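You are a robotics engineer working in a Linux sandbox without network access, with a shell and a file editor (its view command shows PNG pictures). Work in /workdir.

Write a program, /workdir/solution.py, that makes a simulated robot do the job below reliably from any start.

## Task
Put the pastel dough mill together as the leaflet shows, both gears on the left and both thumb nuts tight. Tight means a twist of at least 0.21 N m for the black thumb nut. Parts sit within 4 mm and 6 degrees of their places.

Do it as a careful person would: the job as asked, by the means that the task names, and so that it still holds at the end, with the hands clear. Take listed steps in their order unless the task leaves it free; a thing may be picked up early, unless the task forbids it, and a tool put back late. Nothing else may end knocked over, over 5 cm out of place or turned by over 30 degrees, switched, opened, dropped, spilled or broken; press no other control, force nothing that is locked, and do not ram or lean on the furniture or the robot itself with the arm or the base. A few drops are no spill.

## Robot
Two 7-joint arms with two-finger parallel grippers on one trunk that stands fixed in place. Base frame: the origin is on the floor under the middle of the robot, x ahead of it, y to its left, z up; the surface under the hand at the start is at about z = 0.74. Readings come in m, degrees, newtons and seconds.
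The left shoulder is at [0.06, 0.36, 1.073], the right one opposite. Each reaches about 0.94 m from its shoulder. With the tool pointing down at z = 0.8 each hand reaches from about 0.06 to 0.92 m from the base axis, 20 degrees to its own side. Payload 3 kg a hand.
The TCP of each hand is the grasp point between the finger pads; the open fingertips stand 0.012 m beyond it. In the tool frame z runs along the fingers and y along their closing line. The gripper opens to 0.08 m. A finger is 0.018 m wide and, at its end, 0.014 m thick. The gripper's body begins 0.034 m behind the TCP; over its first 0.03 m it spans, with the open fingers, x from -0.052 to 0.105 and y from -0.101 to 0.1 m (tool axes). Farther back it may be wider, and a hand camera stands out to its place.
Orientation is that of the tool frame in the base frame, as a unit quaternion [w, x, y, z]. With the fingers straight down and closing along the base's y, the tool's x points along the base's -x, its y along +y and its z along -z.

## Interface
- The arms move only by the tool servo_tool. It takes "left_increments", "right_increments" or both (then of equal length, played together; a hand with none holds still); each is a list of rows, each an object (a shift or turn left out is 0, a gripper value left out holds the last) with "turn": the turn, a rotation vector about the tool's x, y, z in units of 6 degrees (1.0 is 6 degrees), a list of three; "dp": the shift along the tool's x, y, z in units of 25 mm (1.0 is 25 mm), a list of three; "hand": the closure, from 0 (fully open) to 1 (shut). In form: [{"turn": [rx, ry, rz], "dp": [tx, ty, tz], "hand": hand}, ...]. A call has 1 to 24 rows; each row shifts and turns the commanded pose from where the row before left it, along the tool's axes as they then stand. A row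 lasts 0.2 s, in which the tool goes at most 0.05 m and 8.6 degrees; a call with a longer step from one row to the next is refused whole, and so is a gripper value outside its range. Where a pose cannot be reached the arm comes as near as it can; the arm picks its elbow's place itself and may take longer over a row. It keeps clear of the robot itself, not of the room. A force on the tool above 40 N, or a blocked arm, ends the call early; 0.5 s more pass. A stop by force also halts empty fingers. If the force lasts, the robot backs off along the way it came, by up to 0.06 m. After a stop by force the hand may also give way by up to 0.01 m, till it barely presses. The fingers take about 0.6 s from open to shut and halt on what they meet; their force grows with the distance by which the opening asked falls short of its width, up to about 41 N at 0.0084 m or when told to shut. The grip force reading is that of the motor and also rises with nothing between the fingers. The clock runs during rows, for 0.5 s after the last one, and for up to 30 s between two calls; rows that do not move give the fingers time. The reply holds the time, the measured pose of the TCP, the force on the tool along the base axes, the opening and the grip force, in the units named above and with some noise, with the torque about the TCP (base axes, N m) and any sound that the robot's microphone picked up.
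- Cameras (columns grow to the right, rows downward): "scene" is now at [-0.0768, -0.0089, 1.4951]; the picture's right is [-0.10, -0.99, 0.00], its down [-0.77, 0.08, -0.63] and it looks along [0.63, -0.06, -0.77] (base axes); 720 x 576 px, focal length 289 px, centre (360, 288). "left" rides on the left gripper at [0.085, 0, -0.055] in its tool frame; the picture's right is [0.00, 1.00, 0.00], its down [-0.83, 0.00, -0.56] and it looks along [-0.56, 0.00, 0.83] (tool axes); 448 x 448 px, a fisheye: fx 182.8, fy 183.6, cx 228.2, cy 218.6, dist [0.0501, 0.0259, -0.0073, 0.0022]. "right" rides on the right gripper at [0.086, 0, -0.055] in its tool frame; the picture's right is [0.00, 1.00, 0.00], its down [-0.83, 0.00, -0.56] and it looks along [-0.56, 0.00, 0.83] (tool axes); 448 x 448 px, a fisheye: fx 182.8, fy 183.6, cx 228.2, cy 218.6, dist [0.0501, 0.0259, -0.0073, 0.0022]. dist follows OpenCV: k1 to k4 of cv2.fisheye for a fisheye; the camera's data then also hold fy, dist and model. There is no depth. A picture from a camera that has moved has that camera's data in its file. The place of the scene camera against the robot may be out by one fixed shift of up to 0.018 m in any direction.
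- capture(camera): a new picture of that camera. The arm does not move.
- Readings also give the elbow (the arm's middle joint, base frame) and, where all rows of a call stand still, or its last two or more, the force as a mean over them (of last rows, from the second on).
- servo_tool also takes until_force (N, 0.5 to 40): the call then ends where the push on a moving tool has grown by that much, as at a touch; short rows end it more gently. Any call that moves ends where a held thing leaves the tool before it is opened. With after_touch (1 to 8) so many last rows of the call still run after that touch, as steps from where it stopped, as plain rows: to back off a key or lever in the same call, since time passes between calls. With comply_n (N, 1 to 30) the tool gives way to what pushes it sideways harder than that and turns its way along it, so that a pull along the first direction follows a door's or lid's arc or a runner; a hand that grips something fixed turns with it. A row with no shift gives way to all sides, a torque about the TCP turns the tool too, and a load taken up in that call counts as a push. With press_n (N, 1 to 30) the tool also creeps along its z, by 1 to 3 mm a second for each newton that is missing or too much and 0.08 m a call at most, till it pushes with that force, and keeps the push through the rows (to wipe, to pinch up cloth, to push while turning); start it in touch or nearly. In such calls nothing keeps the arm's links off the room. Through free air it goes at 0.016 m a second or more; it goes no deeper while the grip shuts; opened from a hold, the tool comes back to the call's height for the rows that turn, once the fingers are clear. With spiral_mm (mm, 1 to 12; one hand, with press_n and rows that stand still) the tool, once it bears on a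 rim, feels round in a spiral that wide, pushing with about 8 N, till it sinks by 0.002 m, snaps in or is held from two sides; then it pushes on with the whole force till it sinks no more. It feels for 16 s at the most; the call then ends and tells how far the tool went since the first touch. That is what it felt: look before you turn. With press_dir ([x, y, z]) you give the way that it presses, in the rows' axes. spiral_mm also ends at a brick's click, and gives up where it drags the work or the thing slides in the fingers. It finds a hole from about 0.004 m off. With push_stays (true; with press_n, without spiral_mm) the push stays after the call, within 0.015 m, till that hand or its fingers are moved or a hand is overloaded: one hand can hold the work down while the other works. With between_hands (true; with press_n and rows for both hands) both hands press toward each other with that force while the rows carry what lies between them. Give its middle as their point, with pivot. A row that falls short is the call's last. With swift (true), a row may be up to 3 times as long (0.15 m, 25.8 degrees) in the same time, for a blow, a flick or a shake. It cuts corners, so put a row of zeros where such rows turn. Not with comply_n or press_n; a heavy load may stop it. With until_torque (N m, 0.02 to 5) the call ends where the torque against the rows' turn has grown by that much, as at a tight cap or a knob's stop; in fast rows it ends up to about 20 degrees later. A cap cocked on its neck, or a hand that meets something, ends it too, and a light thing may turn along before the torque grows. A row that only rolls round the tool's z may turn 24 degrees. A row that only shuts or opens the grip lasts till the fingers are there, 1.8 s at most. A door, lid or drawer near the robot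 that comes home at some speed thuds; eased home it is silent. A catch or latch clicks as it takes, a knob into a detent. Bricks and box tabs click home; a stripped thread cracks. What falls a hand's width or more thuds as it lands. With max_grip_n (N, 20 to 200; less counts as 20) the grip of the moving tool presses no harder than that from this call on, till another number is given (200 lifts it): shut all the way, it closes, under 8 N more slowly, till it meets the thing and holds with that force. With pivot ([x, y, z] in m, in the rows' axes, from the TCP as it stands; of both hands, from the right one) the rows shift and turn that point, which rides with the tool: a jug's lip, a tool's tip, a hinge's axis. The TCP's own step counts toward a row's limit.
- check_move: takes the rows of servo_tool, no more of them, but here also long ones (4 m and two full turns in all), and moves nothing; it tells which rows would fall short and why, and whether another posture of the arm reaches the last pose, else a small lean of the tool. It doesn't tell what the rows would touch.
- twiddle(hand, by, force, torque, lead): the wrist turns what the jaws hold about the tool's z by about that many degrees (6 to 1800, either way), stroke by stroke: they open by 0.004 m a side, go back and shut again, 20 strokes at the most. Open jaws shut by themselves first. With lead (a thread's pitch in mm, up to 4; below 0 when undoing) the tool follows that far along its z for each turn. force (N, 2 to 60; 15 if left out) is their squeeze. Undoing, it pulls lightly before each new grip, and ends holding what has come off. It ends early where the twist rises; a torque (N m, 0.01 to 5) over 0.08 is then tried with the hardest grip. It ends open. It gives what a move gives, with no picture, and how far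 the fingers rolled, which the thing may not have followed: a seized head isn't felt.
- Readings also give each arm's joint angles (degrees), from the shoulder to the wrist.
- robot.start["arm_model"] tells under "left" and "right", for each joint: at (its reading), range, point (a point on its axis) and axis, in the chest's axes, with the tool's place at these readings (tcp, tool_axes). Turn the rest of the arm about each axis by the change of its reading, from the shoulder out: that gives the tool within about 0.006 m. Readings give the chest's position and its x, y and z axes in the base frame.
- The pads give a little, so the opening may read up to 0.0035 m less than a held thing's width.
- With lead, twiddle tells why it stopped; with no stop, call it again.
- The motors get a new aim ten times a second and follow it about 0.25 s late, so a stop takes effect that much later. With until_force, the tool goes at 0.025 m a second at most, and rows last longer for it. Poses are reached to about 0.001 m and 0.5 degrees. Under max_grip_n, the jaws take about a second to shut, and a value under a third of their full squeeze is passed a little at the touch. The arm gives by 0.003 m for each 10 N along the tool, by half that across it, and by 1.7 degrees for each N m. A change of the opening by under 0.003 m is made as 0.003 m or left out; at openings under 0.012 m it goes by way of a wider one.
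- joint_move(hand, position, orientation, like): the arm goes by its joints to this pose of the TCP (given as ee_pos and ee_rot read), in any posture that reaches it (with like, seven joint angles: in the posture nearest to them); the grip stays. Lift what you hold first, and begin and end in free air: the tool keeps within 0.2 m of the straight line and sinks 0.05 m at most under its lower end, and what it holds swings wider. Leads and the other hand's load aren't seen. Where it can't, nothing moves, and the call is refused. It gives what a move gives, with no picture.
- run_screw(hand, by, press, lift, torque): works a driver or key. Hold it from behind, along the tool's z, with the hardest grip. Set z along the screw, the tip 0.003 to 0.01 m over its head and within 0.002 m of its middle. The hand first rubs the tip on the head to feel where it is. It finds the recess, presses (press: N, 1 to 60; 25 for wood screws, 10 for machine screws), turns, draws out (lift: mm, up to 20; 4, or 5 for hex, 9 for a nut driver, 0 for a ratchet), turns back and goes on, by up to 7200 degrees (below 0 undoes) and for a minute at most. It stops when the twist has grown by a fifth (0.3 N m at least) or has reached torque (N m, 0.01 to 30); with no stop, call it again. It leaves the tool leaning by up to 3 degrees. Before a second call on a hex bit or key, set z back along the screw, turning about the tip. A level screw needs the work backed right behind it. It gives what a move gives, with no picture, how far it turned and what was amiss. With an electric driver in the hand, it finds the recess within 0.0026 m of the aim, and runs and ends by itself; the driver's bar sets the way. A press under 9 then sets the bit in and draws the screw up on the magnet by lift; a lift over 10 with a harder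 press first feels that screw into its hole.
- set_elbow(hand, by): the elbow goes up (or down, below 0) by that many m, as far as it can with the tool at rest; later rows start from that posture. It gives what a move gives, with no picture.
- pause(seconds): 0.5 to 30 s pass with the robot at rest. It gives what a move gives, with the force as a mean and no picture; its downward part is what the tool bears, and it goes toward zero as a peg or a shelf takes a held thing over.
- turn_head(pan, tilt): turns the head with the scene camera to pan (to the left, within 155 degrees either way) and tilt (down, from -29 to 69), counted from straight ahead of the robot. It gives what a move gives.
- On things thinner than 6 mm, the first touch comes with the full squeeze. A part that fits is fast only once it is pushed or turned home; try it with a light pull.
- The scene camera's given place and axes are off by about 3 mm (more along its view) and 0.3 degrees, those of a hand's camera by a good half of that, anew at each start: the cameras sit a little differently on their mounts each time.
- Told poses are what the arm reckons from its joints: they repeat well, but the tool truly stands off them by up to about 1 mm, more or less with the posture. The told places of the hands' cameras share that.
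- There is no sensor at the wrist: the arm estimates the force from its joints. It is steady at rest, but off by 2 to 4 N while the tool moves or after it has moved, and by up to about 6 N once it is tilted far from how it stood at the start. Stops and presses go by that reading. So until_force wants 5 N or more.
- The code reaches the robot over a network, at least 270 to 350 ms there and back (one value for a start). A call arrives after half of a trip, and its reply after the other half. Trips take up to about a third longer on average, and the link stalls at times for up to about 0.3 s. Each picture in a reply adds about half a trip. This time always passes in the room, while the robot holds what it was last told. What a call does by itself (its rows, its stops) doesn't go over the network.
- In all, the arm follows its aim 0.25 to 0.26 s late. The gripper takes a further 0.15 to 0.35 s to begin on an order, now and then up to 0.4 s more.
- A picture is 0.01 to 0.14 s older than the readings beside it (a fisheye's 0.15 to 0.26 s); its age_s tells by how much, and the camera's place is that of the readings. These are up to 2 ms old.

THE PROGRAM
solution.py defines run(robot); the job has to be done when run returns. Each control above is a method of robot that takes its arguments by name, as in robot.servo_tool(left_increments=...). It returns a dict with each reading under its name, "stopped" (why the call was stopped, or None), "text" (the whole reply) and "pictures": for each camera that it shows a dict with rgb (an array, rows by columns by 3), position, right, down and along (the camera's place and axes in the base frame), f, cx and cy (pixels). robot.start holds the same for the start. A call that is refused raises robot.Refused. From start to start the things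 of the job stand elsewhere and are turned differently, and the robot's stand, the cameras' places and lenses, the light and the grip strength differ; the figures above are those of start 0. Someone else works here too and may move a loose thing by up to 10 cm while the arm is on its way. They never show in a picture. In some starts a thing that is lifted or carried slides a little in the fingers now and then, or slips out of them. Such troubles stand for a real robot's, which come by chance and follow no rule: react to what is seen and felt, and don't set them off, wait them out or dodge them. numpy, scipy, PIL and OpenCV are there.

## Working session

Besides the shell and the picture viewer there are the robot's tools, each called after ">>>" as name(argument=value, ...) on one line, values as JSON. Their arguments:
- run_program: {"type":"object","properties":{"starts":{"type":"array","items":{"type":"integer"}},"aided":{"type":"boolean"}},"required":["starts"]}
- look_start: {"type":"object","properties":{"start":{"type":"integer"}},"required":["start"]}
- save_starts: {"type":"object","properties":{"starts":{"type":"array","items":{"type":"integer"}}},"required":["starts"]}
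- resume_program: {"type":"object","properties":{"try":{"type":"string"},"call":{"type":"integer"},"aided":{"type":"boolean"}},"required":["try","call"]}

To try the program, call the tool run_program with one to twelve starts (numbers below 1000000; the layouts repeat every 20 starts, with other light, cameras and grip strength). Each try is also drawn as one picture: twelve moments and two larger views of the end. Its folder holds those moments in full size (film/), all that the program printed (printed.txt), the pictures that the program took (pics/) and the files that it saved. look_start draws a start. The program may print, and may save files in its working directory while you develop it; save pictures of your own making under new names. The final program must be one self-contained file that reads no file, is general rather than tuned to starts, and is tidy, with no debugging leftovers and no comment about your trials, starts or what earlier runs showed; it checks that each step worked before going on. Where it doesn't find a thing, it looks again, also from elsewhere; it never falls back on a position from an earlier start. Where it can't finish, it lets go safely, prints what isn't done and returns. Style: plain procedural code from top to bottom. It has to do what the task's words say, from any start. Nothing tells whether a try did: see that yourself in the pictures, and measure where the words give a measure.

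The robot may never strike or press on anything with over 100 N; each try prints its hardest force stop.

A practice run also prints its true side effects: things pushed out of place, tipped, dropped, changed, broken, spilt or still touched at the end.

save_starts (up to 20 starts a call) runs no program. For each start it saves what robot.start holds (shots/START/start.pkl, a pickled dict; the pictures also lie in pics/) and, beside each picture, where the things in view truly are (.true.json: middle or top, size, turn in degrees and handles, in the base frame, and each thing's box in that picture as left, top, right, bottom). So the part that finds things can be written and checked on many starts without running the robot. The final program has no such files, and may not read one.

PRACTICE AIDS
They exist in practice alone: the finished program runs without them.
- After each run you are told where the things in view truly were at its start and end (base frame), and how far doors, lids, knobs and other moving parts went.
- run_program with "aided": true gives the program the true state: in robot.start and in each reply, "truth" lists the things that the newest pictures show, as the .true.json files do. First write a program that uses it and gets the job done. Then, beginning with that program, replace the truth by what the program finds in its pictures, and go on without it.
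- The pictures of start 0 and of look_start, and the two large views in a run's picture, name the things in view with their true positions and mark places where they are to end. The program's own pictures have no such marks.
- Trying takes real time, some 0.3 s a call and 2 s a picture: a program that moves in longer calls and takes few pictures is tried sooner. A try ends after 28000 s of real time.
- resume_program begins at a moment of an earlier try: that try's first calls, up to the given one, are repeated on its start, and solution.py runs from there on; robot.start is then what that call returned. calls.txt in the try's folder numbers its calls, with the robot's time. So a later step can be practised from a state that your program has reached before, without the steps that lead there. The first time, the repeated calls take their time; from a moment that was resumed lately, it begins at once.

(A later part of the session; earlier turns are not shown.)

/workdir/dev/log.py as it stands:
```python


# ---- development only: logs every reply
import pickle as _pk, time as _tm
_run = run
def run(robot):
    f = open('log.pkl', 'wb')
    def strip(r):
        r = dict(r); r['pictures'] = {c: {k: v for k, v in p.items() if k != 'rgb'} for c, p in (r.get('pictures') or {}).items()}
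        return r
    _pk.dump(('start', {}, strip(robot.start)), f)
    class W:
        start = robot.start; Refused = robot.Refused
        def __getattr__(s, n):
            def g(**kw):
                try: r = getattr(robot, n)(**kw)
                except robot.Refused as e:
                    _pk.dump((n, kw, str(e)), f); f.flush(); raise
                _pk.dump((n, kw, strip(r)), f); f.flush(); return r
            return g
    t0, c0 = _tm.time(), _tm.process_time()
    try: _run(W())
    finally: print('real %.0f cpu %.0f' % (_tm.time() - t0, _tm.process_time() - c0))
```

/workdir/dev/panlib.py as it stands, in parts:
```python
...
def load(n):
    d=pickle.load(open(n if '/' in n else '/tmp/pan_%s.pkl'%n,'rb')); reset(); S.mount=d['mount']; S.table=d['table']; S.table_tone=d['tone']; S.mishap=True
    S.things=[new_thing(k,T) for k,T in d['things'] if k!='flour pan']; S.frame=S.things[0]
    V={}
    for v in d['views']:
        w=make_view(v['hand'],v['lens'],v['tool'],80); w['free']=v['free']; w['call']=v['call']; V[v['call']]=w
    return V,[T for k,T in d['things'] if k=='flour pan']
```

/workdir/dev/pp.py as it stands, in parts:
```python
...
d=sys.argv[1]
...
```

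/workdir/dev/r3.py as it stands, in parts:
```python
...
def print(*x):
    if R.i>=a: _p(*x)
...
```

>>> run_program(starts=[136,137,138,139,140,141,142,143,144,145,146,147])

```text
start 136: the program ran to its end; ended at 1258 s after 469 calls; force stops 0; side effects: none; picture: runs/048_start136/film.png
truly, at the start (base frame, m): flour pan middle [0.577, 0.296, 0.751], turned 121.0 degrees; bottom bearing middle [0.386, 0.367, 0.751], turned -107.0 degrees; bottom bearing middle [0.449, 0.443, 0.751], turned 163.0 degrees; hand wheel roller middle [0.561, 0.051, 0.769], turned 94.0 degrees; spacer block middle [0.313, 0.28, 0.761], turned -45.0 degrees; spacer block middle [0.374, 0.285, 0.761], turned -133.0 degrees; plain roller middle [0.42, -0.243, 0.78], turned -91.0 degrees; top bearing middle [0.318, 0.23, 0.761], turned -75.0 degrees; top bearing middle [0.334, 0.436, 0.761], turned 73.0 degrees; top plate middle [0.307, 0.036, 0.758], turned -109.0 degrees; black thumb nut middle [0.264, -0.154, 0.752], turned 116.0 degrees; black thumb nut middle [0.304, -0.224, 0.752], turned 50.0 degrees; leaflet middle [0.756, 0.342, 0.873], turned -91.0 degrees; wooden rest middle [0.307, 0.036, 0.747], turned -109.0 degrees; roller rest middle [0.46, -0.25, 0.761], turned -91.0 degrees
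truly, at the end (base frame, m): flour pan middle [0.458, 0.05, 0.759], turned 89.0 degrees; bottom bearing middle [0.458, -0.025, 0.791], turned 90.0 degrees; hand wheel roller middle [0.458, 0.034, 0.802], turned -90.0 degrees; spacer block middle [0.458, -0.026, 0.823], turned -90.0 degrees; spacer block middle [0.458, 0.125, 0.823], turned 90.0 degrees; plain roller middle [0.458, 0.057, 0.844], turned -90.0 degrees; top bearing middle [0.458, 0.125, 0.865], turned -90.0 degrees; top bearing middle [0.458, -0.025, 0.865], turned 91.0 degrees; top plate middle [0.458, 0.05, 0.872], turned -90.0 degrees; black thumb nut middle [0.436, 0.125, 0.888], turned -27.0 degrees; black thumb nut middle [0.48, -0.025, 0.888], turned 80.0 degrees
The thumb nut bears a twist of 0.39 N m.
The thumb nut bears a twist of 0.42 N m.
The mill is together.
real 1474 cpu 58

start 137: the program ran to its end; ended at 1285 s after 472 calls; force stops 0; side effects: none; picture: runs/048_start137/film.png
truly, at the start (base frame, m): flour pan middle [0.75, 0.292, 0.751], turned -98.0 degrees; bottom bearing middle [0.609, 0.272, 0.751], turned 45.0 degrees; bottom bearing middle [0.426, 0.401, 0.751], turned -132.0 degrees; hand wheel roller middle [0.845, -0.111, 0.769], turned -44.0 degrees; spacer block middle [0.495, 0.327, 0.761], turned 85.0 degrees; spacer block middle [0.6, 0.456, 0.761], turned -77.0 degrees; plain roller middle [0.538, -0.13, 0.78], turned -90.0 degrees; top bearing middle [0.439, 0.25, 0.761], turned 110.0 degrees; top bearing middle [0.56, 0.33, 0.761], turned -30.0 degrees; top plate middle [0.454, 0.1, 0.758], turned -93.0 degrees; black thumb nut middle [0.456, -0.09, 0.752], turned -114.0 degrees; black thumb nut middle [0.456, -0.265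, 0.752], turned -69.0 degrees; roller rest middle [0.578, -0.136, 0.761], turned -90.0 degrees; wooden rest middle [0.454, 0.1, 0.747], turned -93.0 degrees; leaflet middle [0.929, 0.334, 0.873], turned -93.0 degrees
truly, at the end (base frame, m): flour pan middle [0.608, 0.101, 0.759], turned -90.0 degrees; bottom bearing middle [0.608, 0.025, 0.791], turned -90.0 degrees; hand wheel roller middle [0.608, 0.083, 0.802], turned -90.0 degrees; spacer block middle [0.608, 0.175, 0.823], turned 90.0 degrees; spacer block middle [0.608, 0.024, 0.823], turned 90.0 degrees; plain roller middle [0.608, 0.106, 0.844], turned -90.0 degrees; top bearing middle [0.608, 0.025, 0.865], turned -89.0 degrees; top bearing middle [0.608, 0.175, 0.865], turned 90.0 degrees; top plate middle [0.608, 0.099, 0.872], turned -90.0 degrees; black thumb nut middle [0.586, 0.175, 0.888], turned 68.0 degrees; black thumb nut middle [0.63, 0.025, 0.888], turned 147.0 degrees
The thumb nut bears a twist of 0.30 N m.
The thumb nut bears a twist of 0.42 N m.
The mill is together.
real 1576 cpu 84

start 138: the program ran to its end; ended at 1372 s after 513 calls; force stops 0; side effects: none; picture: runs/048_start138/film.png
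truly, at the start (base frame, m): flour pan middle [0.582, 0.177, 0.751], turned -120.0 degrees; bottom bearing middle [0.603, -0.11, 0.751], turned 123.0 degrees; bottom bearing middle [0.565, 0.002, 0.751], turned -71.0 degrees; hand wheel roller middle [0.676, -0.247, 0.769], turned -9.0 degrees; spacer block middle [0.474, 0.26, 0.761], turned 88.0 degrees; spacer block middle [0.345, 0.106, 0.761], turned 132.0 degrees; plain roller middle [0.401, -0.261, 0.78], turned -87.0 degrees; top bearing middle [0.342, 0.253, 0.761], turned 175.0 degrees; top bearing middle [0.409, 0.265, 0.761], turned -9.0 degrees; top plate middle [0.286, -0.035, 0.758], turned -110.0 degrees; black thumb nut middle [0.323, -0.254, 0.752], turned 86.0 degrees; black thumb nut middle [0.318, -0.381, 0.752], turned -91.0 degrees; leaflet middle [0.761, 0.239, 0.873], turned -93.0 degrees; roller rest middle [0.441, -0.265, 0.761], turned -87.0 degrees
truly, at the end (base frame, m): flour pan middle [0.458, -0.051, 0.759], turned 90.0 degrees; bottom bearing middle [0.458, -0.125, 0.791], turned -90.0 degrees; hand wheel roller middle [0.458, -0.067, 0.802], turned -90.0 degrees; spacer block middle [0.458, -0.125, 0.823], turned 90.0 degrees; spacer block middle [0.458, 0.025, 0.823], turned -90.0 degrees; plain roller middle [0.458, -0.043, 0.844], turned -90.0 degrees; top bearing middle [0.457, -0.125, 0.865], turned 90.0 degrees; top bearing middle [0.458, 0.025, 0.865], turned -89.0 degrees; top plate middle [0.458, -0.05, 0.872], turned -90.0 degrees; black thumb nut middle [0.436, 0.025, 0.888], turned -116.0 degrees; black thumb nut middle [0.48, -0.125, 0.888], turned 81.0 degrees
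At 242 s, the fingers did not get the bottom bearing as planned.
At 616 s, the top bearing slipped out of the fingers.
The thumb nut bears a twist of 0.55 N m.
The thumb nut bears a twist of 0.48 N m.
The mill is together.
real 1590 cpu 59

start 139: the program ran to its end; ended at 1709 s after 663 calls; force stops 0; side effects: none; picture: runs/048_start139/film.png
truly, at the start (base frame, m): flour pan middle [0.506, 0.134, 0.751], turned 176.0 degrees; bottom bearing middle [0.296, 0.331, 0.751], turned 144.0 degrees; bottom bearing middle [0.527, 0.38, 0.751], turned -39.0 degrees; hand wheel roller middle [0.604, -0.269, 0.78], turned -113.0 degrees; spacer block middle [0.571, -0.063, 0.761], turned 72.0 degrees; spacer block middle [0.456, 0.285, 0.761], turned -73.0 degrees; plain roller middle [0.54, -0.216, 0.78], turned -113.0 degrees; top bearing middle [0.252, 0.269, 0.761], turned 88.0 degrees; top bearing middle [0.26, 0.155, 0.761], turned 18.0 degrees; top plate middle [0.306, -0.002, 0.758], turned -61.0 degrees; black thumb nut middle [0.32, -0.182, 0.752], turned 175.0 degrees; black thumb nut middle [0.255, -0.331, 0.752], turned 74.0 degrees; leaflet middle [0.737, 0.176, 0.873], turned -85.0 degrees; roller rest middle [0.574, -0.237, 0.761], turned -113.0 degrees; wooden rest middle [0.306, -0.002, 0.747], turned -61.0 degrees
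truly, at the end (base frame, m): flour pan middle [0.458, -0.05, 0.759], turned -90.0 degrees; hand wheel roller middle [0.458, -0.068, 0.802], turned -90.0 degrees; spacer block middle [0.459, 0.025, 0.823], turned -90.0 degrees; spacer block middle [0.458, -0.125, 0.823], turned -90.0 degrees; plain roller middle [0.459, -0.043, 0.844], turned -90.0 degrees; top bearing middle [0.458, -0.125, 0.865], turned -90.0 degrees; top bearing middle [0.458, 0.025, 0.865], turned -90.0 degrees; top plate middle [0.459, -0.05, 0.872], turned -90.0 degrees; black thumb nut middle [0.48, -0.125, 0.888], turned 38.0 degrees; black thumb nut middle [0.436, 0.025, 0.888], turned -97.0 degrees
At 235 s, the fingers did not get the bottom bearing as planned.
At 785 s, the top bearing has turned in the fingers.
At 959 s, the thumb nut slipped out of the fingers.
The thumb nut bears a twist of 0.50 N m.
At 1287 s, the hand has no room at the thumb nut.
The thumb nut bears a twist of 0.50 N m.
The mill is together.
real 1959 cpu 119

start 140: the program ran to its end; ended at 1473 s after 563 calls; force stops 0; side effects: none; picture: runs/048_start140/film.png
truly, at the start (base frame, m): flour pan middle [0.372, 0.304, 0.751], turned -85.0 degrees; bottom bearing middle [0.49, 0.195, 0.751], turned 35.0 degrees; bottom bearing middle [0.546, 0.167, 0.751], turned 28.0 degrees; hand wheel roller middle [0.667, -0.099, 0.769], turned 97.0 degrees; spacer block middle [0.401, 0.182, 0.761], turned -156.0 degrees; spacer block middle [0.521, 0.374, 0.761], turned -116.0 degrees; plain roller middle [0.471, -0.295, 0.78], turned -78.0 degrees; top bearing middle [0.632, 0.18, 0.761], turned -107.0 degrees; top bearing middle [0.599, 0.286, 0.761], turned 8.0 degrees; top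 plate middle [0.429, -0.052, 0.758], turned -91.0 degrees; black thumb nut middle [0.391, -0.191, 0.752], turned -162.0 degrees; black thumb nut middle [0.369, -0.409, 0.752], turned -163.0 degrees; roller rest middle [0.511, -0.293, 0.761], turned -78.0 degrees; wooden rest middle [0.429, -0.052, 0.747], turned -91.0 degrees; leaflet middle [0.797, 0.285, 0.873], turned -94.0 degrees
truly, at the end (base frame, m): flour pan middle [0.558, -0.05, 0.759], turned -90.0 degrees; bottom bearing middle [0.558, -0.125, 0.791], turned 90.0 degrees; hand wheel roller middle [0.558, -0.067, 0.802], turned -90.0 degrees; spacer block middle [0.558, 0.025, 0.823], turned -90.0 degrees; spacer block middle [0.558, -0.126, 0.823], turned 90.0 degrees; plain roller middle [0.558, -0.043, 0.844], turned -90.0 degrees; top bearing middle [0.558, 0.025, 0.865], turned -91.0 degrees; top bearing middle [0.558, -0.125, 0.865], turned -91.0 degrees; top plate middle [0.558, -0.05, 0.872], turned -90.0 degrees; black thumb nut middle [0.536, 0.025, 0.888], turned -134.0 degrees; black thumb nut middle [0.58, -0.125, 0.888], turned 136.0 degrees
At 444 s, the fingers did not get the spacer block as planned.
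At 490 s, the spacer block slipped out of the fingers.
At 830 s, the top plate slipped out of the fingers.
The thumb nut bears a twist of 0.63 N m.
At 1171 s, the hand has no room at the thumb nut.
The thumb nut bears a twist of 0.62 N m.
The mill is together.
real 1660 cpu 69

start 141: the program ran to its end; ended at 1352 s after 492 calls; force stops 0; side effects: none; picture: runs/048_start141/film.png
truly, at the start (base frame, m): flour pan middle [0.596, 0.276, 0.751], turned 98.0 degrees; bottom bearing middle [0.427, 0.25, 0.751], turned -124.0 degrees; bottom bearing middle [0.559, 0.124, 0.751], turned -72.0 degrees; hand wheel roller middle [0.747, -0.181, 0.769], turned 59.0 degrees; spacer block middle [0.724, -0.015, 0.761], turned -142.0 degrees; spacer block middle [0.618, 0.157, 0.761], turned 93.0 degrees; plain roller middle [0.543, -0.357, 0.78], turned -89.0 degrees; top bearing middle [0.516, 0.411, 0.761], turned 142.0 degrees; top bearing middle [0.5, 0.221, 0.761], turned 77.0 degrees; top plate middle [0.453, -0.076, 0.758], turned -84.0 degrees; black thumb nut middle [0.475, -0.219, 0.752], turned 86.0 degrees; black thumb nut middle [0.48, -0.31, 0.752], turned -69.0 degrees; roller rest middle [0.583, -0.363, 0.761], turned -89.0 degrees; wooden rest middle [0.453, -0.076, 0.747], turned -84.0 degrees; leaflet middle [0.955, 0.196, 0.873], turned -89.0 degrees
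truly, at the end (base frame, m): flour pan middle [0.608, -0.051, 0.759], turned 90.0 degrees; bottom bearing middle [0.608, -0.125, 0.791], turned -90.0 degrees; hand wheel roller middle [0.608, -0.067, 0.802], turned -90.0 degrees; spacer block middle [0.608, 0.025, 0.823], turned 90.0 degrees; spacer block middle [0.608, -0.125, 0.823], turned 90.0 degrees; plain roller middle [0.608, -0.044, 0.844], turned -90.0 degrees; top bearing middle [0.608, -0.125, 0.865], turned -90.0 degrees; top bearing middle [0.608, 0.025, 0.865], turned -90.0 degrees; top plate middle [0.607, -0.049, 0.872], turned -90.0 degrees; black thumb nut middle [0.586, 0.025, 0.888], turned -109.0 degrees; black thumb nut middle [0.63, -0.125, 0.888], turned -72.0 degrees
The thumb nut bears a twist of 0.56 N m.
The thumb nut bears a twist of 0.43 N m.
The mill is together.
real 1620 cpu 65

start 142: the program ran to its end; ended at 1302 s after 495 calls; force stops 0; side effects: none; picture: runs/048_start142/film.png
truly, at the start (base frame, m): flour pan middle [0.514, 0.334, 0.751], turned 178.0 degrees; bottom bearing middle [0.379, 0.086, 0.751], turned -148.0 degrees; bottom bearing middle [0.516, 0.177, 0.751], turned 80.0 degrees; hand wheel roller middle [0.679, -0.29, 0.773], turned 173.0 degrees; spacer block middle [0.611, 0.124, 0.761], turned 120.0 degrees; spacer block middle [0.331, 0.302, 0.761], turned -86.0 degrees; plain roller middle [0.516, -0.236, 0.78], turned -111.0 degrees; top bearing middle [0.501, 0.251, 0.761], turned 100.0 degrees; top bearing middle [0.313, 0.239, 0.761], turned -15.0 degrees; top plate middle [0.382, -0.119, 0.758], turned -85.0 degrees; black thumb nut middle [0.395, -0.254, 0.752], turned 141.0 degrees; black thumb nut middle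 [0.307, -0.26, 0.752], turned 155.0 degrees; roller rest middle [0.551, -0.256, 0.761], turned -111.0 degrees; wooden rest middle [0.382, -0.119, 0.747], turned -85.0 degrees; leaflet middle [0.83, 0.277, 0.873], turned -84.0 degrees
truly, at the end (base frame, m): flour pan middle [0.509, -0.002, 0.759], turned 90.0 degrees; bottom bearing middle [0.508, -0.075, 0.791], turned 90.0 degrees; hand wheel roller middle [0.509, -0.016, 0.802], turned -90.0 degrees; spacer block middle [0.508, 0.075, 0.823], turned 90.0 degrees; spacer block middle [0.508, -0.075, 0.823], turned -90.0 degrees; plain roller middle [0.507, 0.008, 0.844], turned -90.0 degrees; top bearing middle [0.508, 0.075, 0.865], turned 90.0 degrees; top bearing middle [0.508, -0.075, 0.865], turned -90.0 degrees; top plate middle [0.509, 0.0, 0.872], turned -90.0 degrees; black thumb nut middle [0.486, 0.075, 0.888], turned -163.0 degrees; black thumb nut middle [0.53, -0.075, 0.888], turned -44.0 degrees
At 231 s, the fingers did not get the bottom bearing as planned.
The thumb nut bears a twist of 0.33 N m.
The thumb nut bears a twist of 0.39 N m.
The mill is together.
real 1492 cpu 64

start 143: the program ran to its end; ended at 1623 s after 632 calls; force stops 1, the hardest at 40 N; side effects: none; picture: runs/048_start143/film.png
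truly, at the start (base frame, m): flour pan middle [0.501, 0.368, 0.751], turned -82.0 degrees; bottom bearing middle [0.592, -0.118, 0.751], turned 179.0 degrees; bottom bearing middle [0.62, 0.282, 0.751], turned -67.0 degrees; hand wheel roller middle [0.609, -0.281, 0.777], turned 58.0 degrees; spacer block middle [0.33, 0.171, 0.761], turned -118.0 degrees; spacer block middle [0.511, 0.202, 0.761], turned 177.0 degrees; plain roller middle [0.453, -0.273, 0.78], turned -89.0 degrees; top bearing middle [0.652, -0.06, 0.761], turned 80.0 degrees; top bearing middle [0.437, 0.255, 0.761], turned 25.0 degrees; top plate middle [0.377, 0.039, 0.758], turned -81.0 degrees; black thumb nut middle [0.347, -0.161, 0.752], turned -141.0 degrees; black thumb nut middle [0.384, -0.284, 0.752], turned -55.0 degrees; roller rest middle [0.493, -0.279, 0.761], turned -89.0 degrees; leaflet middle [0.802, 0.208, 0.873], turned -91.0 degrees
truly, at the end (base frame, m): flour pan middle [0.508, -0.001, 0.759], turned -89.0 degrees; bottom bearing middle [0.508, -0.075, 0.791], turned -90.0 degrees; hand wheel roller middle [0.508, -0.017, 0.802], turned -90.0 degrees; spacer block middle [0.508, -0.075, 0.823], turned 90.0 degrees; spacer block middle [0.508, 0.075, 0.823], turned 90.0 degrees; plain roller middle [0.508, 0.007, 0.844], turned -90.0 degrees; top bearing middle [0.508, -0.075, 0.865], turned 90.0 degrees; top bearing middle [0.508, 0.075, 0.865], turned 90.0 degrees; top plate middle [0.508, 0.0, 0.872], turned 90.0 degrees; black thumb nut middle [0.486, 0.075, 0.888], turned 15.0 degrees; black thumb nut middle [0.53, -0.075, 0.888], turned 90.0 degrees
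At 109 s, the flour pan slipped out of the fingers.
At 424 s, the hand wheel roller slipped out of the fingers.
At 600 s, the spacer block slipped out of the fingers.
At 654 s, the fingers did not get the spacer block as planned.
At 888 s, the top bearing has turned in the fingers.
The thumb nut bears a twist of 0.31 N m.
The thumb nut bears a twist of 0.38 N m.
The mill is together.
real 1893 cpu 98

start 144: the program ran to its end; ended at 1248 s after 452 calls; force stops 0; side effects: none; picture: runs/048_start144/film.png
truly, at the start (base frame, m): flour pan middle [0.511, 0.312, 0.751], turned -130.0 degrees; bottom bearing middle [0.629, 0.053, 0.751], turned -97.0 degrees; bottom bearing middle [0.408, 0.21, 0.751], turned -28.0 degrees; hand wheel roller middle [0.677, -0.085, 0.769], turned 25.0 degrees; spacer block middle [0.285, -0.051, 0.761], turned 20.0 degrees; spacer block middle [0.626, 0.407, 0.761], turned -89.0 degrees; plain roller middle [0.431, -0.277, 0.78], turned -88.0 degrees; top bearing middle [0.344, 0.215, 0.761], turned 79.0 degrees; top bearing middle [0.337, 0.281, 0.761], turned 119.0 degrees; top plate middle [0.374, 0.045, 0.758], turned -108.0 degrees; black thumb nut middle [0.398, -0.144, 0.752], turned -172.0 degrees; black thumb nut middle [0.308, -0.134, 0.752], turned -136.0 degrees; roller rest middle [0.471, -0.282, 0.761], turned -88.0 degrees; leaflet middle [0.815, 0.241, 0.873], turned -97.0 degrees; wooden rest middle [0.374, 0.045, 0.747], turned -108.0 degrees
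truly, at the end (base frame, m): flour pan middle [0.508, -0.001, 0.759], turned 90.0 degrees; bottom bearing middle [0.508, -0.075, 0.791], turned 90.0 degrees; hand wheel roller middle [0.509, -0.017, 0.802], turned -90.0 degrees; spacer block middle [0.508, 0.075, 0.823], turned -90.0 degrees; spacer block middle [0.508, -0.075, 0.823], turned -89.0 degrees; plain roller middle [0.508, 0.008, 0.844], turned -90.0 degrees; top bearing middle [0.508, 0.075, 0.865], turned 90.0 degrees; top bearing middle [0.508, -0.074, 0.865], turned 90.0 degrees; top plate middle [0.509, 0.001, 0.872], turned -90.0 degrees; black thumb nut middle [0.486, 0.075, 0.888], turned -50.0 degrees; black thumb nut middle [0.53, -0.075, 0.888], turned 73.0 degrees
The thumb nut bears a twist of 0.41 N m.
The thumb nut bears a twist of 0.34 N m.
The mill is together.
real 1423 cpu 49

start 145: the program ran to its end; ended at 1277 s after 452 calls; force stops 0; side effects: none; picture: runs/048_start145/film.png
truly, at the start (base frame, m): flour pan middle [0.499, 0.249, 0.751], turned 178.0 degrees; bottom bearing middle [0.399, 0.362, 0.751], turned 27.0 degrees; bottom bearing middle [0.525, 0.45, 0.751], turned 129.0 degrees; hand wheel roller middle [0.626, -0.038, 0.769], turned 41.0 degrees; spacer block middle [0.342, 0.372, 0.761], turned -20.0 degrees; spacer block middle [0.367, 0.184, 0.761], turned -80.0 degrees; plain roller middle [0.403, -0.244, 0.78], turned -83.0 degrees; top bearing middle [0.382, 0.236, 0.761], turned -131.0 degrees; top bearing middle [0.64, 0.285, 0.761], turned 27.0 degrees; top plate middle [0.367, 0.035, 0.758], turned -91.0 degrees; black thumb nut middle [0.291, -0.085, 0.752], turned 3.0 degrees; black thumb nut middle [0.31,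 -0.162, 0.752], turned -60.0 degrees; roller rest middle [0.444, -0.246, 0.761], turned -83.0 degrees; leaflet middle [0.824, 0.336, 0.873], turned -101.0 degrees; wooden rest middle [0.367, 0.035, 0.747], turned -91.0 degrees
truly, at the end (base frame, m): flour pan middle [0.508, 0.051, 0.759], turned 90.0 degrees; bottom bearing middle [0.508, -0.025, 0.791], turned 90.0 degrees; hand wheel roller middle [0.509, 0.032, 0.802], turned -90.0 degrees; spacer block middle [0.508, -0.025, 0.823], turned -90.0 degrees; spacer block middle [0.508, 0.125, 0.823], turned -90.0 degrees; plain roller middle [0.508, 0.057, 0.844], turned -90.0 degrees; top bearing middle [0.508, 0.125, 0.865], turned 90.0 degrees; top bearing middle [0.508, -0.025, 0.865], turned -91.0 degrees; top plate middle [0.508, 0.051, 0.872], turned -90.0 degrees; black thumb nut middle [0.486, 0.125, 0.888], turned 138.0 degrees; black thumb nut middle [0.53, -0.025, 0.888], turned 27.0 degrees
The thumb nut bears a twist of 0.64 N m.
The thumb nut bears a twist of 0.53 N m.
The mill is together.
real 1499 cpu 50

start 146: the program ran to its end; ended at 1252 s after 474 calls; force stops 0; side effects: none; picture: runs/048_start146/film.png
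truly, at the start (base frame, m): flour pan middle [0.524, 0.367, 0.751], turned 61.0 degrees; bottom bearing middle [0.787, 0.058, 0.751], turned -36.0 degrees; bottom bearing middle [0.519, 0.27, 0.751], turned 133.0 degrees; hand wheel roller middle [0.682, -0.239, 0.78], turned -55.0 degrees; spacer block middle [0.605, 0.212, 0.761], turned 173.0 degrees; spacer block middle [0.448, 0.02, 0.761], turned -112.0 degrees; plain roller middle [0.602, -0.265, 0.78], turned -55.0 degrees; top bearing middle [0.649, 0.378, 0.761], turned -170.0 degrees; top bearing middle [0.637, 0.281, 0.761], turned -68.0 degrees; top plate middle [0.525, 0.05, 0.758], turned -90.0 degrees; black thumb nut middle [0.487, -0.193, 0.752], turned -178.0 degrees; black thumb nut middle [0.471, -0.299, 0.752], turned -115.0 degrees; roller rest middle [0.639, -0.248, 0.761], turned -55.0 degrees; leaflet middle [0.91, 0.318, 0.873], turned -86.0 degrees; wooden rest middle [0.525, 0.05, 0.747], turned -90.0 degrees
truly, at the end (base frame, m): flour pan middle [0.658, 0.05, 0.759], turned -90.0 degrees; bottom bearing middle [0.658, -0.025, 0.791], turned 90.0 degrees; hand wheel roller middle [0.658, 0.032, 0.802], turned -90.0 degrees; spacer block middle [0.658, 0.125, 0.823], turned 90.0 degrees; spacer block middle [0.658, -0.025, 0.823], turned 90.0 degrees; plain roller middle [0.658, 0.056, 0.844], turned -90.0 degrees; top bearing middle [0.658, -0.025, 0.865], turned 90.0 degrees; top bearing middle [0.658, 0.125, 0.865], turned -89.0 degrees; top plate middle [0.658, 0.049, 0.872], turned -90.0 degrees; black thumb nut middle [0.636, 0.125, 0.888], turned 28.0 degrees; black thumb nut middle [0.68, -0.025, 0.888], turned -61.0 degrees
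The thumb nut bears a twist of 0.42 N m.
The thumb nut bears a twist of 0.33 N m.
The mill is together.
real 1471 cpu 56

start 147: the program ran to its end; ended at 1289 s after 468 calls; force stops 0; side effects: none; picture: runs/048_start147/film.png
truly, at the start (base frame, m): flour pan middle [0.574, 0.37, 0.751], turned 100.0 degrees; bottom bearing middle [0.557, 0.214, 0.751], turned 99.0 degrees; bottom bearing middle [0.511, 0.265, 0.751], turned -175.0 degrees; hand wheel roller middle [0.646, -0.269, 0.78], turned -106.0 degrees; spacer block middle [0.485, 0.367, 0.761], turned 150.0 degrees; spacer block middle [0.626, 0.211, 0.761], turned -103.0 degrees; plain roller middle [0.576, -0.225, 0.78], turned -106.0 degrees; top bearing middle [0.365, 0.237, 0.761], turned 103.0 degrees; top bearing middle [0.422, 0.219, 0.761], turned -140.0 degrees; top plate middle [0.424, 0.086, 0.758], turned -85.0 degrees; black thumb nut middle [0.47, -0.094, 0.752], turned 169.0 degrees; black thumb nut middle [0.432, -0.211, 0.752], turned -148.0 degrees; roller rest middle [0.613, -0.242, 0.761], turned -106.0 degrees; leaflet middle [0.809, 0.326, 0.873], turned -90.0 degrees
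truly, at the end (base frame, m): flour pan middle [0.559, 0.05, 0.759], turned 90.0 degrees; bottom bearing middle [0.558, -0.025, 0.791], turned -90.0 degrees; hand wheel roller middle [0.558, 0.033, 0.802], turned -90.0 degrees; spacer block middle [0.558, -0.025, 0.823], turned 90.0 degrees; spacer block middle [0.558, 0.125, 0.823], turned 90.0 degrees; plain roller middle [0.558, 0.056, 0.844], turned -90.0 degrees; top bearing middle [0.558, -0.026, 0.865], turned -90.0 degrees; top bearing middle [0.558, 0.125, 0.865], turned 90.0 degrees; top plate middle [0.558, 0.05, 0.872], turned -90.0 degrees; black thumb nut middle [0.536, 0.125, 0.888], turned -76.0 degrees; black thumb nut middle [0.58, -0.025, 0.888], turned -70.0 degrees
The thumb nut bears a twist of 0.40 N m.
The thumb nut bears a twist of 0.33 N m.
The mill is together.
real 1547 cpu 57
```

```bash
cd /workdir; cat dev/cl.py; cat dev/pp.py; cat dev/r3.py; for s in 138 139 142; do echo == $s; python3 dev/cl.py runs/048_start$s 218 246; done
```

```text
"""short list of calls: dev/cl.py dir t0 t1"""
exec(open('/workdir/dev/off.py').read())
L=readlog(sys.argv[1]); a,b=float(sys.argv[2]),float(sys.argv[3]); rd={}
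for i,(n,kw,r) in enumerate(L):
    if isinstance(r,str): continue
    rd.update(r)
    if a<=rd['clock']<b and n!='check_move':
        h=kw.get('camera') or kw.get('hand') or next((k.split('_')[0] for k in kw if k.endswith('increments')),'left')
        T=toolT(rd,h); rows=kw.get(h+'_increments',[])
        print(i,n[:3],h[0],len(rows),'g' if 'until_force' in kw else '','%.0f'%rd.get('clock'),T[:3,3].round(),'ln%.0f'%angle(-Z,T[:3,2]),'w%.1f'%(rd[h+'_width']*1000),'F%.0f'%norm(np.array(rd[h+'_wrist_force'])),(r.get('stopped') or '')[20:75] if n!='capture' else '',r.get('heard') or '')
"""pictures of a run by call number: dev/pp.py dir out calls..."""
import sys,glob,os,cv2,numpy as np
d=sys.argv[1]
caps=[(int(l.split()[0]),l.split()[1]) for l in open(d+'/calls.txt') if 'capture' in l]
files=sorted((p for p in glob.glob(d+'/pics/*.png') if not os.path.basename(p).startswith('000')),key=lambda p:int(os.path.basename(p).split('_')[0]))
ims=[]
for (n,t),p in zip(caps,files):
    if str(n) in sys.argv[3:]:
        im=cv2.imread(p)[::-1,::-1][30:400,40:410]; im=cv2.resize(im,(440,440),interpolation=cv2.INTER_CUBIC); cv2.putText(im,'%d %s'%(n,t),(2,14),0,0.5,(0,255,255),1); ims.append(im)
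while len(ims)%4: ims.append(ims[0]*0)
cv2.imwrite(sys.argv[2],np.vstack([np.hstack(ims[i:i+4]) for i in range(0,len(ims),4)]))
"""story of a run: dev/r3.py dir t0 t1 [picture calls]"""
exec(open('/workdir/dev/replay.py').read())
d=sys.argv[1]; own(d); a,b=at(d,float(sys.argv[2])),at(d,float(sys.argv[3])); want=[int(x) for x in sys.argv[4:]]; ims=[]
def say(*x):
    if R.i>=a: print(R.i,*x)
def plan(r,part,*k):
    if r: say('plan',part.kind,r.hand,'cost %.1f'%r.cost,'lean %.0f'%angle(-Z,(r.pose@r.grasp)[:3,2]),'grasp',r.grasp[:3,3].round(),'direct' if r.then else 'move',desc(part.pose))
wrap('first_workable' if 'first_workable' in globals() else 'with_room',(plan if 'first_workable' in globals() else lambda r,part,*k: plan(r[0] if r else None,part)))
g0=[0]
def cg(r,view):
    p=S.held; c=shift(*carry(g0[0],middle(p.kind))); dd=six(inv(c)@p.grip@inv(g0[0])@c)
    if np.abs(dd).max()>0: say('slide',p.kind,dd)
wrap('check_grip',cg,lambda v: g0.__setitem__(0,S.held.grip.copy()))
wrap('lose',lambda r,t: say('lose',t.kind,desc(t.pose)))
def bm(r,kind,poses,views):
    if r[0]<0.55: say('  match',kind,'%.2f'%r[0],'' if r[1] is None else desc(r[1]))
wrap('best_match',bm)
def lk(v,hand):
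    if R.i in want:
        it=[(t.kind,t.pose) for t in S.things if t.kind!='leaflet']+([(S.held.kind,v['tool']@S.held.grip)] if S.held else [])
        im=overlay(v,[],size=560) if os.environ.get('RAW') else overlay(v,it,size=560); cv2.putText(im,str(R.i),(2,14),0,0.5,(0,255,255),1); ims.append(im)
wrap('look',lk)
def ez(r,hand,goal,*k):
    if not r: say('  stop',hand,'miss',(tool(hand)-goal)[:3,3].round(1),S.read[hand+'_wrist_force'],'at',(inv(S.frame.pose)@tool(hand))[:3,3].round(1))
wrap('ease',ez)
_p=print
def print(*x):
    if R.i>=a: _p(*x)
replay(d,b)
if ims: tile(ims,3,'viz/a.png')
== 138
89 ser l 24  218 [439. 579. 336.] ln0 w29.0 F1  
90 ser l 6  220 [401. 620. 350.] ln0 w29.0 F3  
92 ser r 22  226 [ 603. -111.   98.] ln0 w80.1 F1  
93 cap r 0  226 [ 603. -111.   98.] ln0 w80.1 F1  
94 ser r 1  228 [ 603. -111.   98.] ln0 w40.9 F1  
95 ser r 16  232 [ 604. -111.   99.] ln0 w40.9 F2  
96 cap r 0  232 [ 604. -111.   99.] ln0 w40.9 F2  
97 ser r 6 g 235 [ 602. -110.   69.] ln0 w40.9 F1  
98 ser r 8 g 238 [ 603. -109.   32.] ln0 w40.9 F2  
99 ser r 3 g 239 [ 602. -109.   23.] ln1 w40.9 F2  
100 ser r 2 g 241 [ 604. -110.   20.] ln0 w40.9 F2  
101 ser r 1  242 [ 603. -110.   20.] ln0 w0.0 F2  
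102 cap r 0  242 [ 603. -110.   20.] ln0 w0.0 F2  
103 ser r 1  244 [ 603. -110.   20.] ln0 w7.9 F2  
== 139
81 ser r 12  218 [297. 332.  99.] ln0 w80.2 F2  
82 cap r 0  218 [297. 332.  99.] ln0 w80.2 F2  
83 ser r 1  220 [297. 332.  99.] ln0 w41.0 F2  
84 ser r 16  224 [296. 332.  99.] ln0 w41.0 F1  
85 cap r 0  224 [296. 332.  99.] ln0 w41.0 F1  
86 ser r 7 g 228 [296. 331.  70.] ln0 w41.0 F1  
87 ser r 8 g 230 [296. 330.  31.] ln0 w41.0 F1  
88 ser r 2 g 232 [296. 332.  24.] ln0 w41.0 F1  
89 ser r 3 g 233 [297. 330.  18.] ln0 w41.0 F1  
90 ser r 1  235 [297. 331.  19.] ln0 w0.0 F1  
91 cap r 0  235 [297. 331.  19.] ln0 w0.0 F1  
92 ser r 1  237 [297. 331.  19.] ln0 w8.0 F1  
93 ser r 10  240 [297. 331. 200.] ln0 w8.0 F1  
94 ser r 11  243 [293. 321. 191.] ln0 w8.0 F2  
95 cap r 0  243 [293. 321. 191.] ln0 w8.0 F2  
== 142
93 ser l 16  220 [517. 178.  98.] ln0 w56.2 F2  
94 cap l 0  220 [517. 178.  98.] ln0 w56.2 F2  
95 ser l 7 g 224 [517. 177.  65.] ln0 w56.2 F1  
96 ser l 8 g 226 [516. 177.  27.] ln0 w56.2 F1  
97 ser l 2 g 228 [516. 177.  20.] ln0 w56.2 F2  
98 ser l 3 g 229 [517. 177.  15.] ln0 w56.2 F1  
99 ser l 1  231 [517. 177.  15.] ln0 w0.0 F1  
100 cap l 0  231 [517. 177.  15.] ln0 w0.0 F1  
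101 ser l 1  233 [517. 177.  15.] ln0 w8.1 F1  
102 ser l 10  236 [517. 176. 201.] ln0 w8.1 F2  
103 ser l 14  240 [517. 177. 190.] ln0 w8.1 F2  
104 cap l 0  240 [517. 177. 190.] ln0 w8.1 F2  
105 ser l 19  245 [516. 176. 190.] ln0 w8.1 F2  
106 cap l 0  245 [516. 176. 190.] ln0 w8.1 F2  
```

```bash
cd /workdir && python3 - <<'E'
import pickle
f=open('runs/048_start143/log.pkl','rb');k=0
while True:
    try: n,kw,r=pickle.load(f)
    except EOFError: break
    if isinstance(r,dict) and r.get('stopped') and n!='twiddle': print(k,n,r.get('clock'),r['stopped'][:150])
    k+=1
E
```

```text
42 servo_tool 108.6 stopped in row 6 (left hand): the held thing left the tool; the commanded pose is now the measured one
72 servo_tool 173.9 stopped in row 9 (left hand): the force on the tool changed by as much as was asked; the commanded pose now lies on the row's line, as far along as th
189 servo_tool 423.7 stopped in row 7 (right hand): the held thing left the tool; the commanded pose is now the measured one
220 servo_tool 489.9 stopped in row 4 (right hand): the force on the tool changed by as much as was asked; the commanded pose now lies on the row's line, as far along as t
272 servo_tool 600.4 stopped in row 5 (right hand): the held thing left the tool; the commanded pose is now the measured one
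293 servo_tool 653.8 stopped in row 1 (left hand): the force on the tool passed its limit at 40 N (the readings are from after the stop); the commanded pose is now the mea
377 servo_tool 838.4 stopped in row 4 (right hand): the force on the tool changed by as much as was asked; the commanded pose now lies on the row's line, as far along as t
403 servo_tool 899.5 stopped in row 5 (left hand): the force on the tool changed by as much as was asked; the commanded pose now lies on the row's line, as far along as th
427 servo_tool 943.3 stopped in row 4 (left hand): the force on the tool changed by as much as was asked; the commanded pose now lies on the row's line, as far along as th
458 servo_tool 1006.3 stopped in row 4 (right hand): the force on the tool changed by as much as was asked; the commanded pose now lies on the row's line, as far along as t
481 servo_tool 1061.3 stopped in row 6 (right hand): the force on the tool changed by as much as was asked; the commanded pose now lies on the row's line, as far along as t
506 servo_tool 1111.1 stopped in row 4 (left hand): the force on the tool changed by as much as was asked; the commanded pose now lies on the row's line, as far along as th
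534 servo_tool 1166.6 stopped in row 6 (left hand): the force on the tool changed by as much as was asked; the commanded pose now lies on the row's line, as far along as th
536 servo_tool 1171.2 stopped in row 7 (left hand): the force on the tool changed by as much as was asked; the commanded pose now lies on the row's line, as far along as th
592 servo_tool 1409.3 stopped in row 6 (left hand): the force on the tool changed by as much as was asked; the commanded pose now lies on the row's line, as far along as th
```

```bash
cd /workdir && python3 dev/pp.py runs/048_start138 viz/a1.png 96 102 && python3 dev/pp.py runs/048_start139 viz/a2.png 85 91 && python3 dev/pp.py runs/048_start142 viz/a3.png 94 100 && python3 dev/cl.py runs/048_start143 625 700 && python3 - <<'E'
import cv2,numpy as np
a=[cv2.imread('/workdir/viz/a%d.png'%k)[:,:880] for k in (1,2,3)]
cv2.imwrite('/workdir/viz/a.png',cv2.resize(np.vstack([np.hstack(a[:2]),np.hstack([a[2],a[2]*0])]),None,fx=0.8,fy=0.8,interpolation=cv2.INTER_AREA))
E
```

```text
281 ser r 24  631 [ 410. -608.  350.] ln0 w8.0 F1  
282 ser r 4  633 [ 397. -619.  352.] ln0 w8.0 F2  
284 ser l 18  638 [367. 216. 115.] ln34 w29.0 F2  
285 cap l 0  638 [367. 216. 115.] ln34 w29.0 F2  
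286 ser l 1  640 [367. 216. 115.] ln34 w56.0 F2  
287 ser l 16  644 [368. 217. 103.] ln34 w56.0 F2  
288 cap l 0  644 [368. 217. 103.] ln34 w56.0 F2  
289 ser l 8 g 647 [367. 217.  68.] ln34 w56.0 F2  
290 ser l 8 g 650 [368. 217.  30.] ln34 w56.0 F2  
291 ser l 2 g 651 [368. 216.  22.] ln34 w56.0 F2  
292 ser l 3 g 652 [368. 218.  18.] ln34 w56.0 F1  
293 ser l 1  654 [368. 218.  18.] ln34 w36.0 F2 ft hand): the force on the tool passed its limit at 40  
294 cap l 0  654 [368. 218.  18.] ln34 w36.0 F2  
295 ser l 1  656 [368. 218.  18.] ln34 w44.0 F1  
296 ser l 10  659 [368. 217. 200.] ln34 w44.0 F3  
297 ser l 21  664 [400. 620. 348.] ln0 w44.0 F3  
298 joi l 0  668 [400. 620. 349.] ln1 w44.0 F2  
299 ser r 24  673 [433. 151. 205.] ln0 w8.0 F2  
300 ser r 6  676 [367. 213. 192.] ln0 w8.0 F3  
301 cap r 0  676 [367. 213. 192.] ln0 w8.0 F3  
302 ser r 19  681 [364. 214. 190.] ln0 w8.0 F2  
303 cap r 0  681 [364. 214. 190.] ln0 w8.0 F2  
304 ser r 19  686 [366. 213. 190.] ln0 w8.0 F1  
305 cap r 0  686 [366. 213. 190.] ln0 w8.0 F1  
307 ser r 15  693 [363. 209. 115.] ln34 w8.0 F4  
308 cap r 0  693 [363. 209. 115.] ln34 w8.0 F4  
309 ser r 1  695 [363. 209. 115.] ln34 w55.6 F4  
310 ser r 16  699 [362. 209. 103.] ln34 w55.6 F3  
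311 cap r 0  699 [362. 209. 103.] ln34 w55.6 F3  
```

View /workdir/viz/a.png

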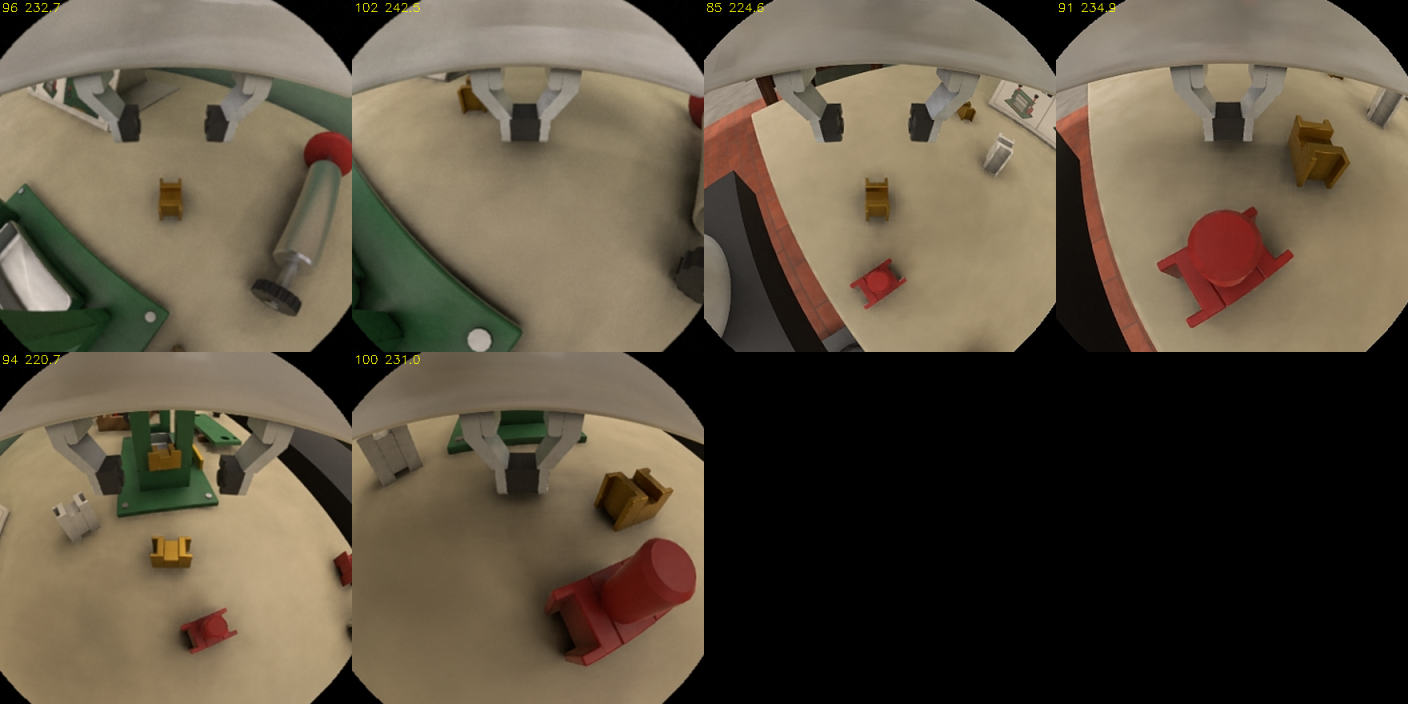

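```bash
cd /workdir && cat dev/mc.py; echo ------; cat dev/off.py; echo ------; cat dev/replay.py; ls shots | tr '\n' ' '; nproc
```

```text
"""coverage of the planner for parts that fell somewhere near their place"""
__name__='x'
exec(open('/workdir/dev/t7.py').read())
rng=np.random.default_rng(int(sys.argv[1])); fails=[]; tally={}
t0=time.time()
while time.time()-t0<float(sys.argv[2]):
    s=rng.choice(list(lay)); n=rng.choice([0,1,2,2,4,5,7,8,10,10,11,11]); F=setup(s)
    for st in STEPS[:n]:
        p=[t for t in S.things if t.kind==st.kind and not t.seated][0]; p.pose=F@st.seat; p.seated=True
    st=STEPS[n]; ps=[t for t in S.things if t.kind==st.kind and not t.seated]; p=ps[0]
    H=height_map(without(S.things,p),2); W=ways_to_lie(p.kind,True)
    for _ in range(200):
        w=rng.integers(1,len(W))
        T=shift(*(carry(p.pose,middle(p.kind))[:2]+rng.normal(0,45,2)))@turn(rng.uniform(0,360)*Z)@shift(*-carry(W[w],middle(p.kind))[:2])@W[w]
        pts=carry(T,cloud(p.kind,4.0))
        if not H[map_cells(pts)].any() and on_table(pts,3).all(): break
    else: continue
    p.pose=T; res=None; hist=[]
    for go in range(5):
        if plan_fitting(p,st): res=go; break
        pl=plan_moving(p)
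        q=p
        if not pl:
            for q in sorted([t for t in S.things if t is not p and not t.seated and t.kind not in FIXTURES and gap(p,t)<90],key=lambda thing: -carry(thing.pose, cloud(thing.kind, 4.0))[:, 2].max()):
                pl=plan_moving(q)
                if pl: print('  blocker',q.kind,'for',p.kind); break
        if not pl: res='none'; break
        try: move(q,pl)
        except Setback: res='spot'; break
        hist.append(float(round(p.pose[2,2],1)))
    tally.setdefault((p.kind[:9],int(w)),[]).append(res)
    if not isinstance(res,int): fails.append((s,n,T)); print('FAIL',res,s,n,p.kind,w,desc(T),hist,flush=True)
print(*[k[0][:5]+str(k[1])+':'+''.join(str(r)[0] for r in tally[k]) for k in sorted(tally)])
pickle.dump(fails,open('/tmp/fails%s.pkl'%sys.argv[1],'wb'))
------
import os
os.environ['OMP_NUM_THREADS']=os.environ['OPENBLAS_NUM_THREADS']='1'
"""offline helpers"""
import sys,pickle,json,glob,os,time
_src=''.join(open(f).read() for f in sorted(glob.glob('/workdir/src/[a-y]_*.py')))
_fn='/tmp/sol%d.py'%(len(_src)); open(_fn,'w').write(_src)
exec(compile(_src,_fn,'exec'))
np.set_printoptions(precision=2,suppress=True,linewidth=200)
def reset():
    S.rays={}; S.table_tone={}; S.mount={h:np.eye(4) for h in('left','right')}; S.things=[]; S.table=None; S.barred=[]; S.misses=[]; S.shut={}
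reset()
def toolT(r,h):
    q=r[h+'_ee_rot']; T=shift(*(np.array(r[h+'_ee_pos'])*1000-TABLE)); T[:3,:3]=Rotation.from_quat([*q[1:],q[0]]).as_matrix(); return T
def oldview(path,h):
    d=pickle.load(open(path,'rb')); return make_view(h,d['pic'],toolT(d['r'],h),d['r'][h+'_width']*1000)
def truepose(t):
    k=t['name']; c=np.array(t['centre'])*1000-TABLE; y=t['yaw']
    if k in('bottom bearing','spacer block','top bearing'): return k,shift(c[0],c[1],0)@turn((y+90)*Z)
    if k=='black thumb nut': return 'thumb nut',shift(c[0],c[1],0)
    if k=='top plate': return k,shift(c[0],c[1],14)@turn(y*Z)
    if k=='wooden rest': return 'plate rest',shift(c[0],c[1],0)@turn(y*Z)
    if k=='plain roller': return k,shift(*c)@turn(y*Z)@shift(6.5)
    if k=='hand wheel roller': return k,shift(*c)@turn(y*Z)@turn(-t['tilt']*Y)@shift(-17)
    if k=='leaflet': return k,shift(c[0],c[1],0)@turn(y*Z)@shift(0,-97,5)@turn(61*X)
    return k,shift(c[0],c[1],0)@turn(y*Z)
def tile(ims,nc,out):
    ims=list(ims)
    while len(ims)%nc: ims.append(ims[0]*0)
    cv2.imwrite(out,np.vstack([np.hstack(ims[i:i+nc]) for i in range(0,len(ims),nc)]))
def overlay(v,items,crop=None,size=448):
    im=np.clip(255*(v['lens']['rgb'][...,::-1]/220.)**0.8,0,255).astype(np.uint8)
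    c,h=np.array([228.,218]),224
    if crop is not None:
        p,d=project(v,crop[0][None].astype(float)); c=p[0]; h=max(12,crop[1]*183/d[0])
    s=size/2/h; A=np.array([[-s,0,size/2+s*c[0]],[0,-s,size/2+s*c[1]]])
    im=cv2.warpAffine(im,A,(size,size),flags=cv2.INTER_CUBIC)
    for k,T in items:
        for p in edge_points(v,k,T)[1]@A[:,:2].T+A[:,2]: cv2.circle(im,(int(p[0]*16),int(p[1]*16)),10,(255,0,0),-1,cv2.LINE_AA,4)
    return im
def cmap(v):
    pal=np.array([[0,200,0],[0,0,255],[0,220,255],[255,0,255],[255,255,255],[30,100,170]],np.float32)
    return np.clip(np.nan_to_num(v['colours'][...,:6])@pal*(v['free']>50)[...,None],0,255).astype(np.uint8)[::-1,::-1]
def desc(T): return f"{T[:3,3].round(1)} yaw {np.degrees(np.arctan2(T[1,0],T[0,0])):.1f} up {T[2,:3].round(2)}"
def readlog(d):
    L=[]; f=open(d+'/log.pkl','rb')
    while True:
        try: L.append(pickle.load(f))
        except Exception: return L
def withpics(d):
    """log entries with rgb filled in lazily: returns log and dict index->png path"""
    L=readlog(d); files=sorted(glob.glob(d+'/pics/*.png'),key=lambda p:int(os.path.basename(p).split('_')[0])); files=[p for p in files if not os.path.basename(p).startswith('000')]
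    idx=[i for i,(n,kw,r) in enumerate(L) if i and not isinstance(r,str) and r.get('pictures')]
    if len(files)==len(idx)+2: return L,dict(zip(idx,files[2:]))
    return L,dict(zip(idx,files))
def logviews(d,only=None):
    L,P=withpics(d); rd={}; out=[]; S.mount={h:inv(toolT(L[0][2],h))@told_pose(L[0][2]['pictures'][h]) for h in SIDE}
    for i,(n,kw,r) in enumerate(L):
        if isinstance(r,str): continue
        rd.update(r)
        if i in P and (only is None or not out or i in only):
            h=kw['camera']; pic=dict(r['pictures'][h],rgb=cv2.imread(P[i])[...,::-1])
            v=make_view(h,pic,toolT(rd,h),rd[h+'_width']*1000); v['truth']=r.get('truth'); v['call']=i; out.append(v)
    return out
def alltruth(V):
    seen={}
    for v in V:
        for t in v['truth'] or []:
            k,T=truepose(t)
            if not any(k==a and norm(T[:3,3]-B[:3,3])<8 for a,B in seen.values()): seen[len(seen)]=(k,T)
    return list(seen.values())
------
"""replay(dir, hooks): runs the code that made a log against its logged replies"""
exec(open('/workdir/dev/off.py').read())
class Done(BaseException): pass
class Fake:
    class Refused(Exception): pass
    def __init__(s,d,stop=None):
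        s.L,s.P=withpics(d); s.start=s.L[0][2]; s.i=0; s.stop=stop
    def __getattr__(s,n):
        def g(**kw):
            s.i+=1
            if s.i>=len(s.L) or (s.stop and s.i>=s.stop): raise Done('end')
            m,k,r=s.L[s.i]
            if m!=n: raise Done('diverged at %d: %s vs logged %s'%(s.i,n,m))
            if isinstance(r,str): raise s.Refused(r)
            if s.i in s.P:
                h=k['camera']; r=dict(r,pictures={h:dict(r['pictures'][h],rgb=cv2.imread(s.P[s.i])[...,::-1])})
            return r
        return g
def wrap(name,after=None,before=None):
    f=globals()[name]
    def g(*a,**k):
        if before: before(*a,**k)
        r=f(*a,**k)
        if after: after(r,*a,**k)
        return r
    globals()[name]=g
def replay(d,stop=None):
    global R
    R=Fake(d,stop)
    try: run(R)
    except Done as e: print(e)
def own(d):
    exec(open(d+'/solution.py').read().replace(open('/workdir/dev/log.py').read(),''),globals())
def six(T): return np.r_[T[:3,3],turn_of(T)].round(1)
def quiet(d,stop=None):
    import io,contextlib
    with contextlib.redirect_stdout(io.StringIO()): replay(d,stop)
def at(d,t):
    for i,(n,k,r) in enumerate(readlog(d)):
        if not isinstance(r,str) and r.get('clock',0)>=t: return i
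0 1 10 11 12 13 14 15 16 17 18 19 2 3 4 5 6 7 8 9 2
```

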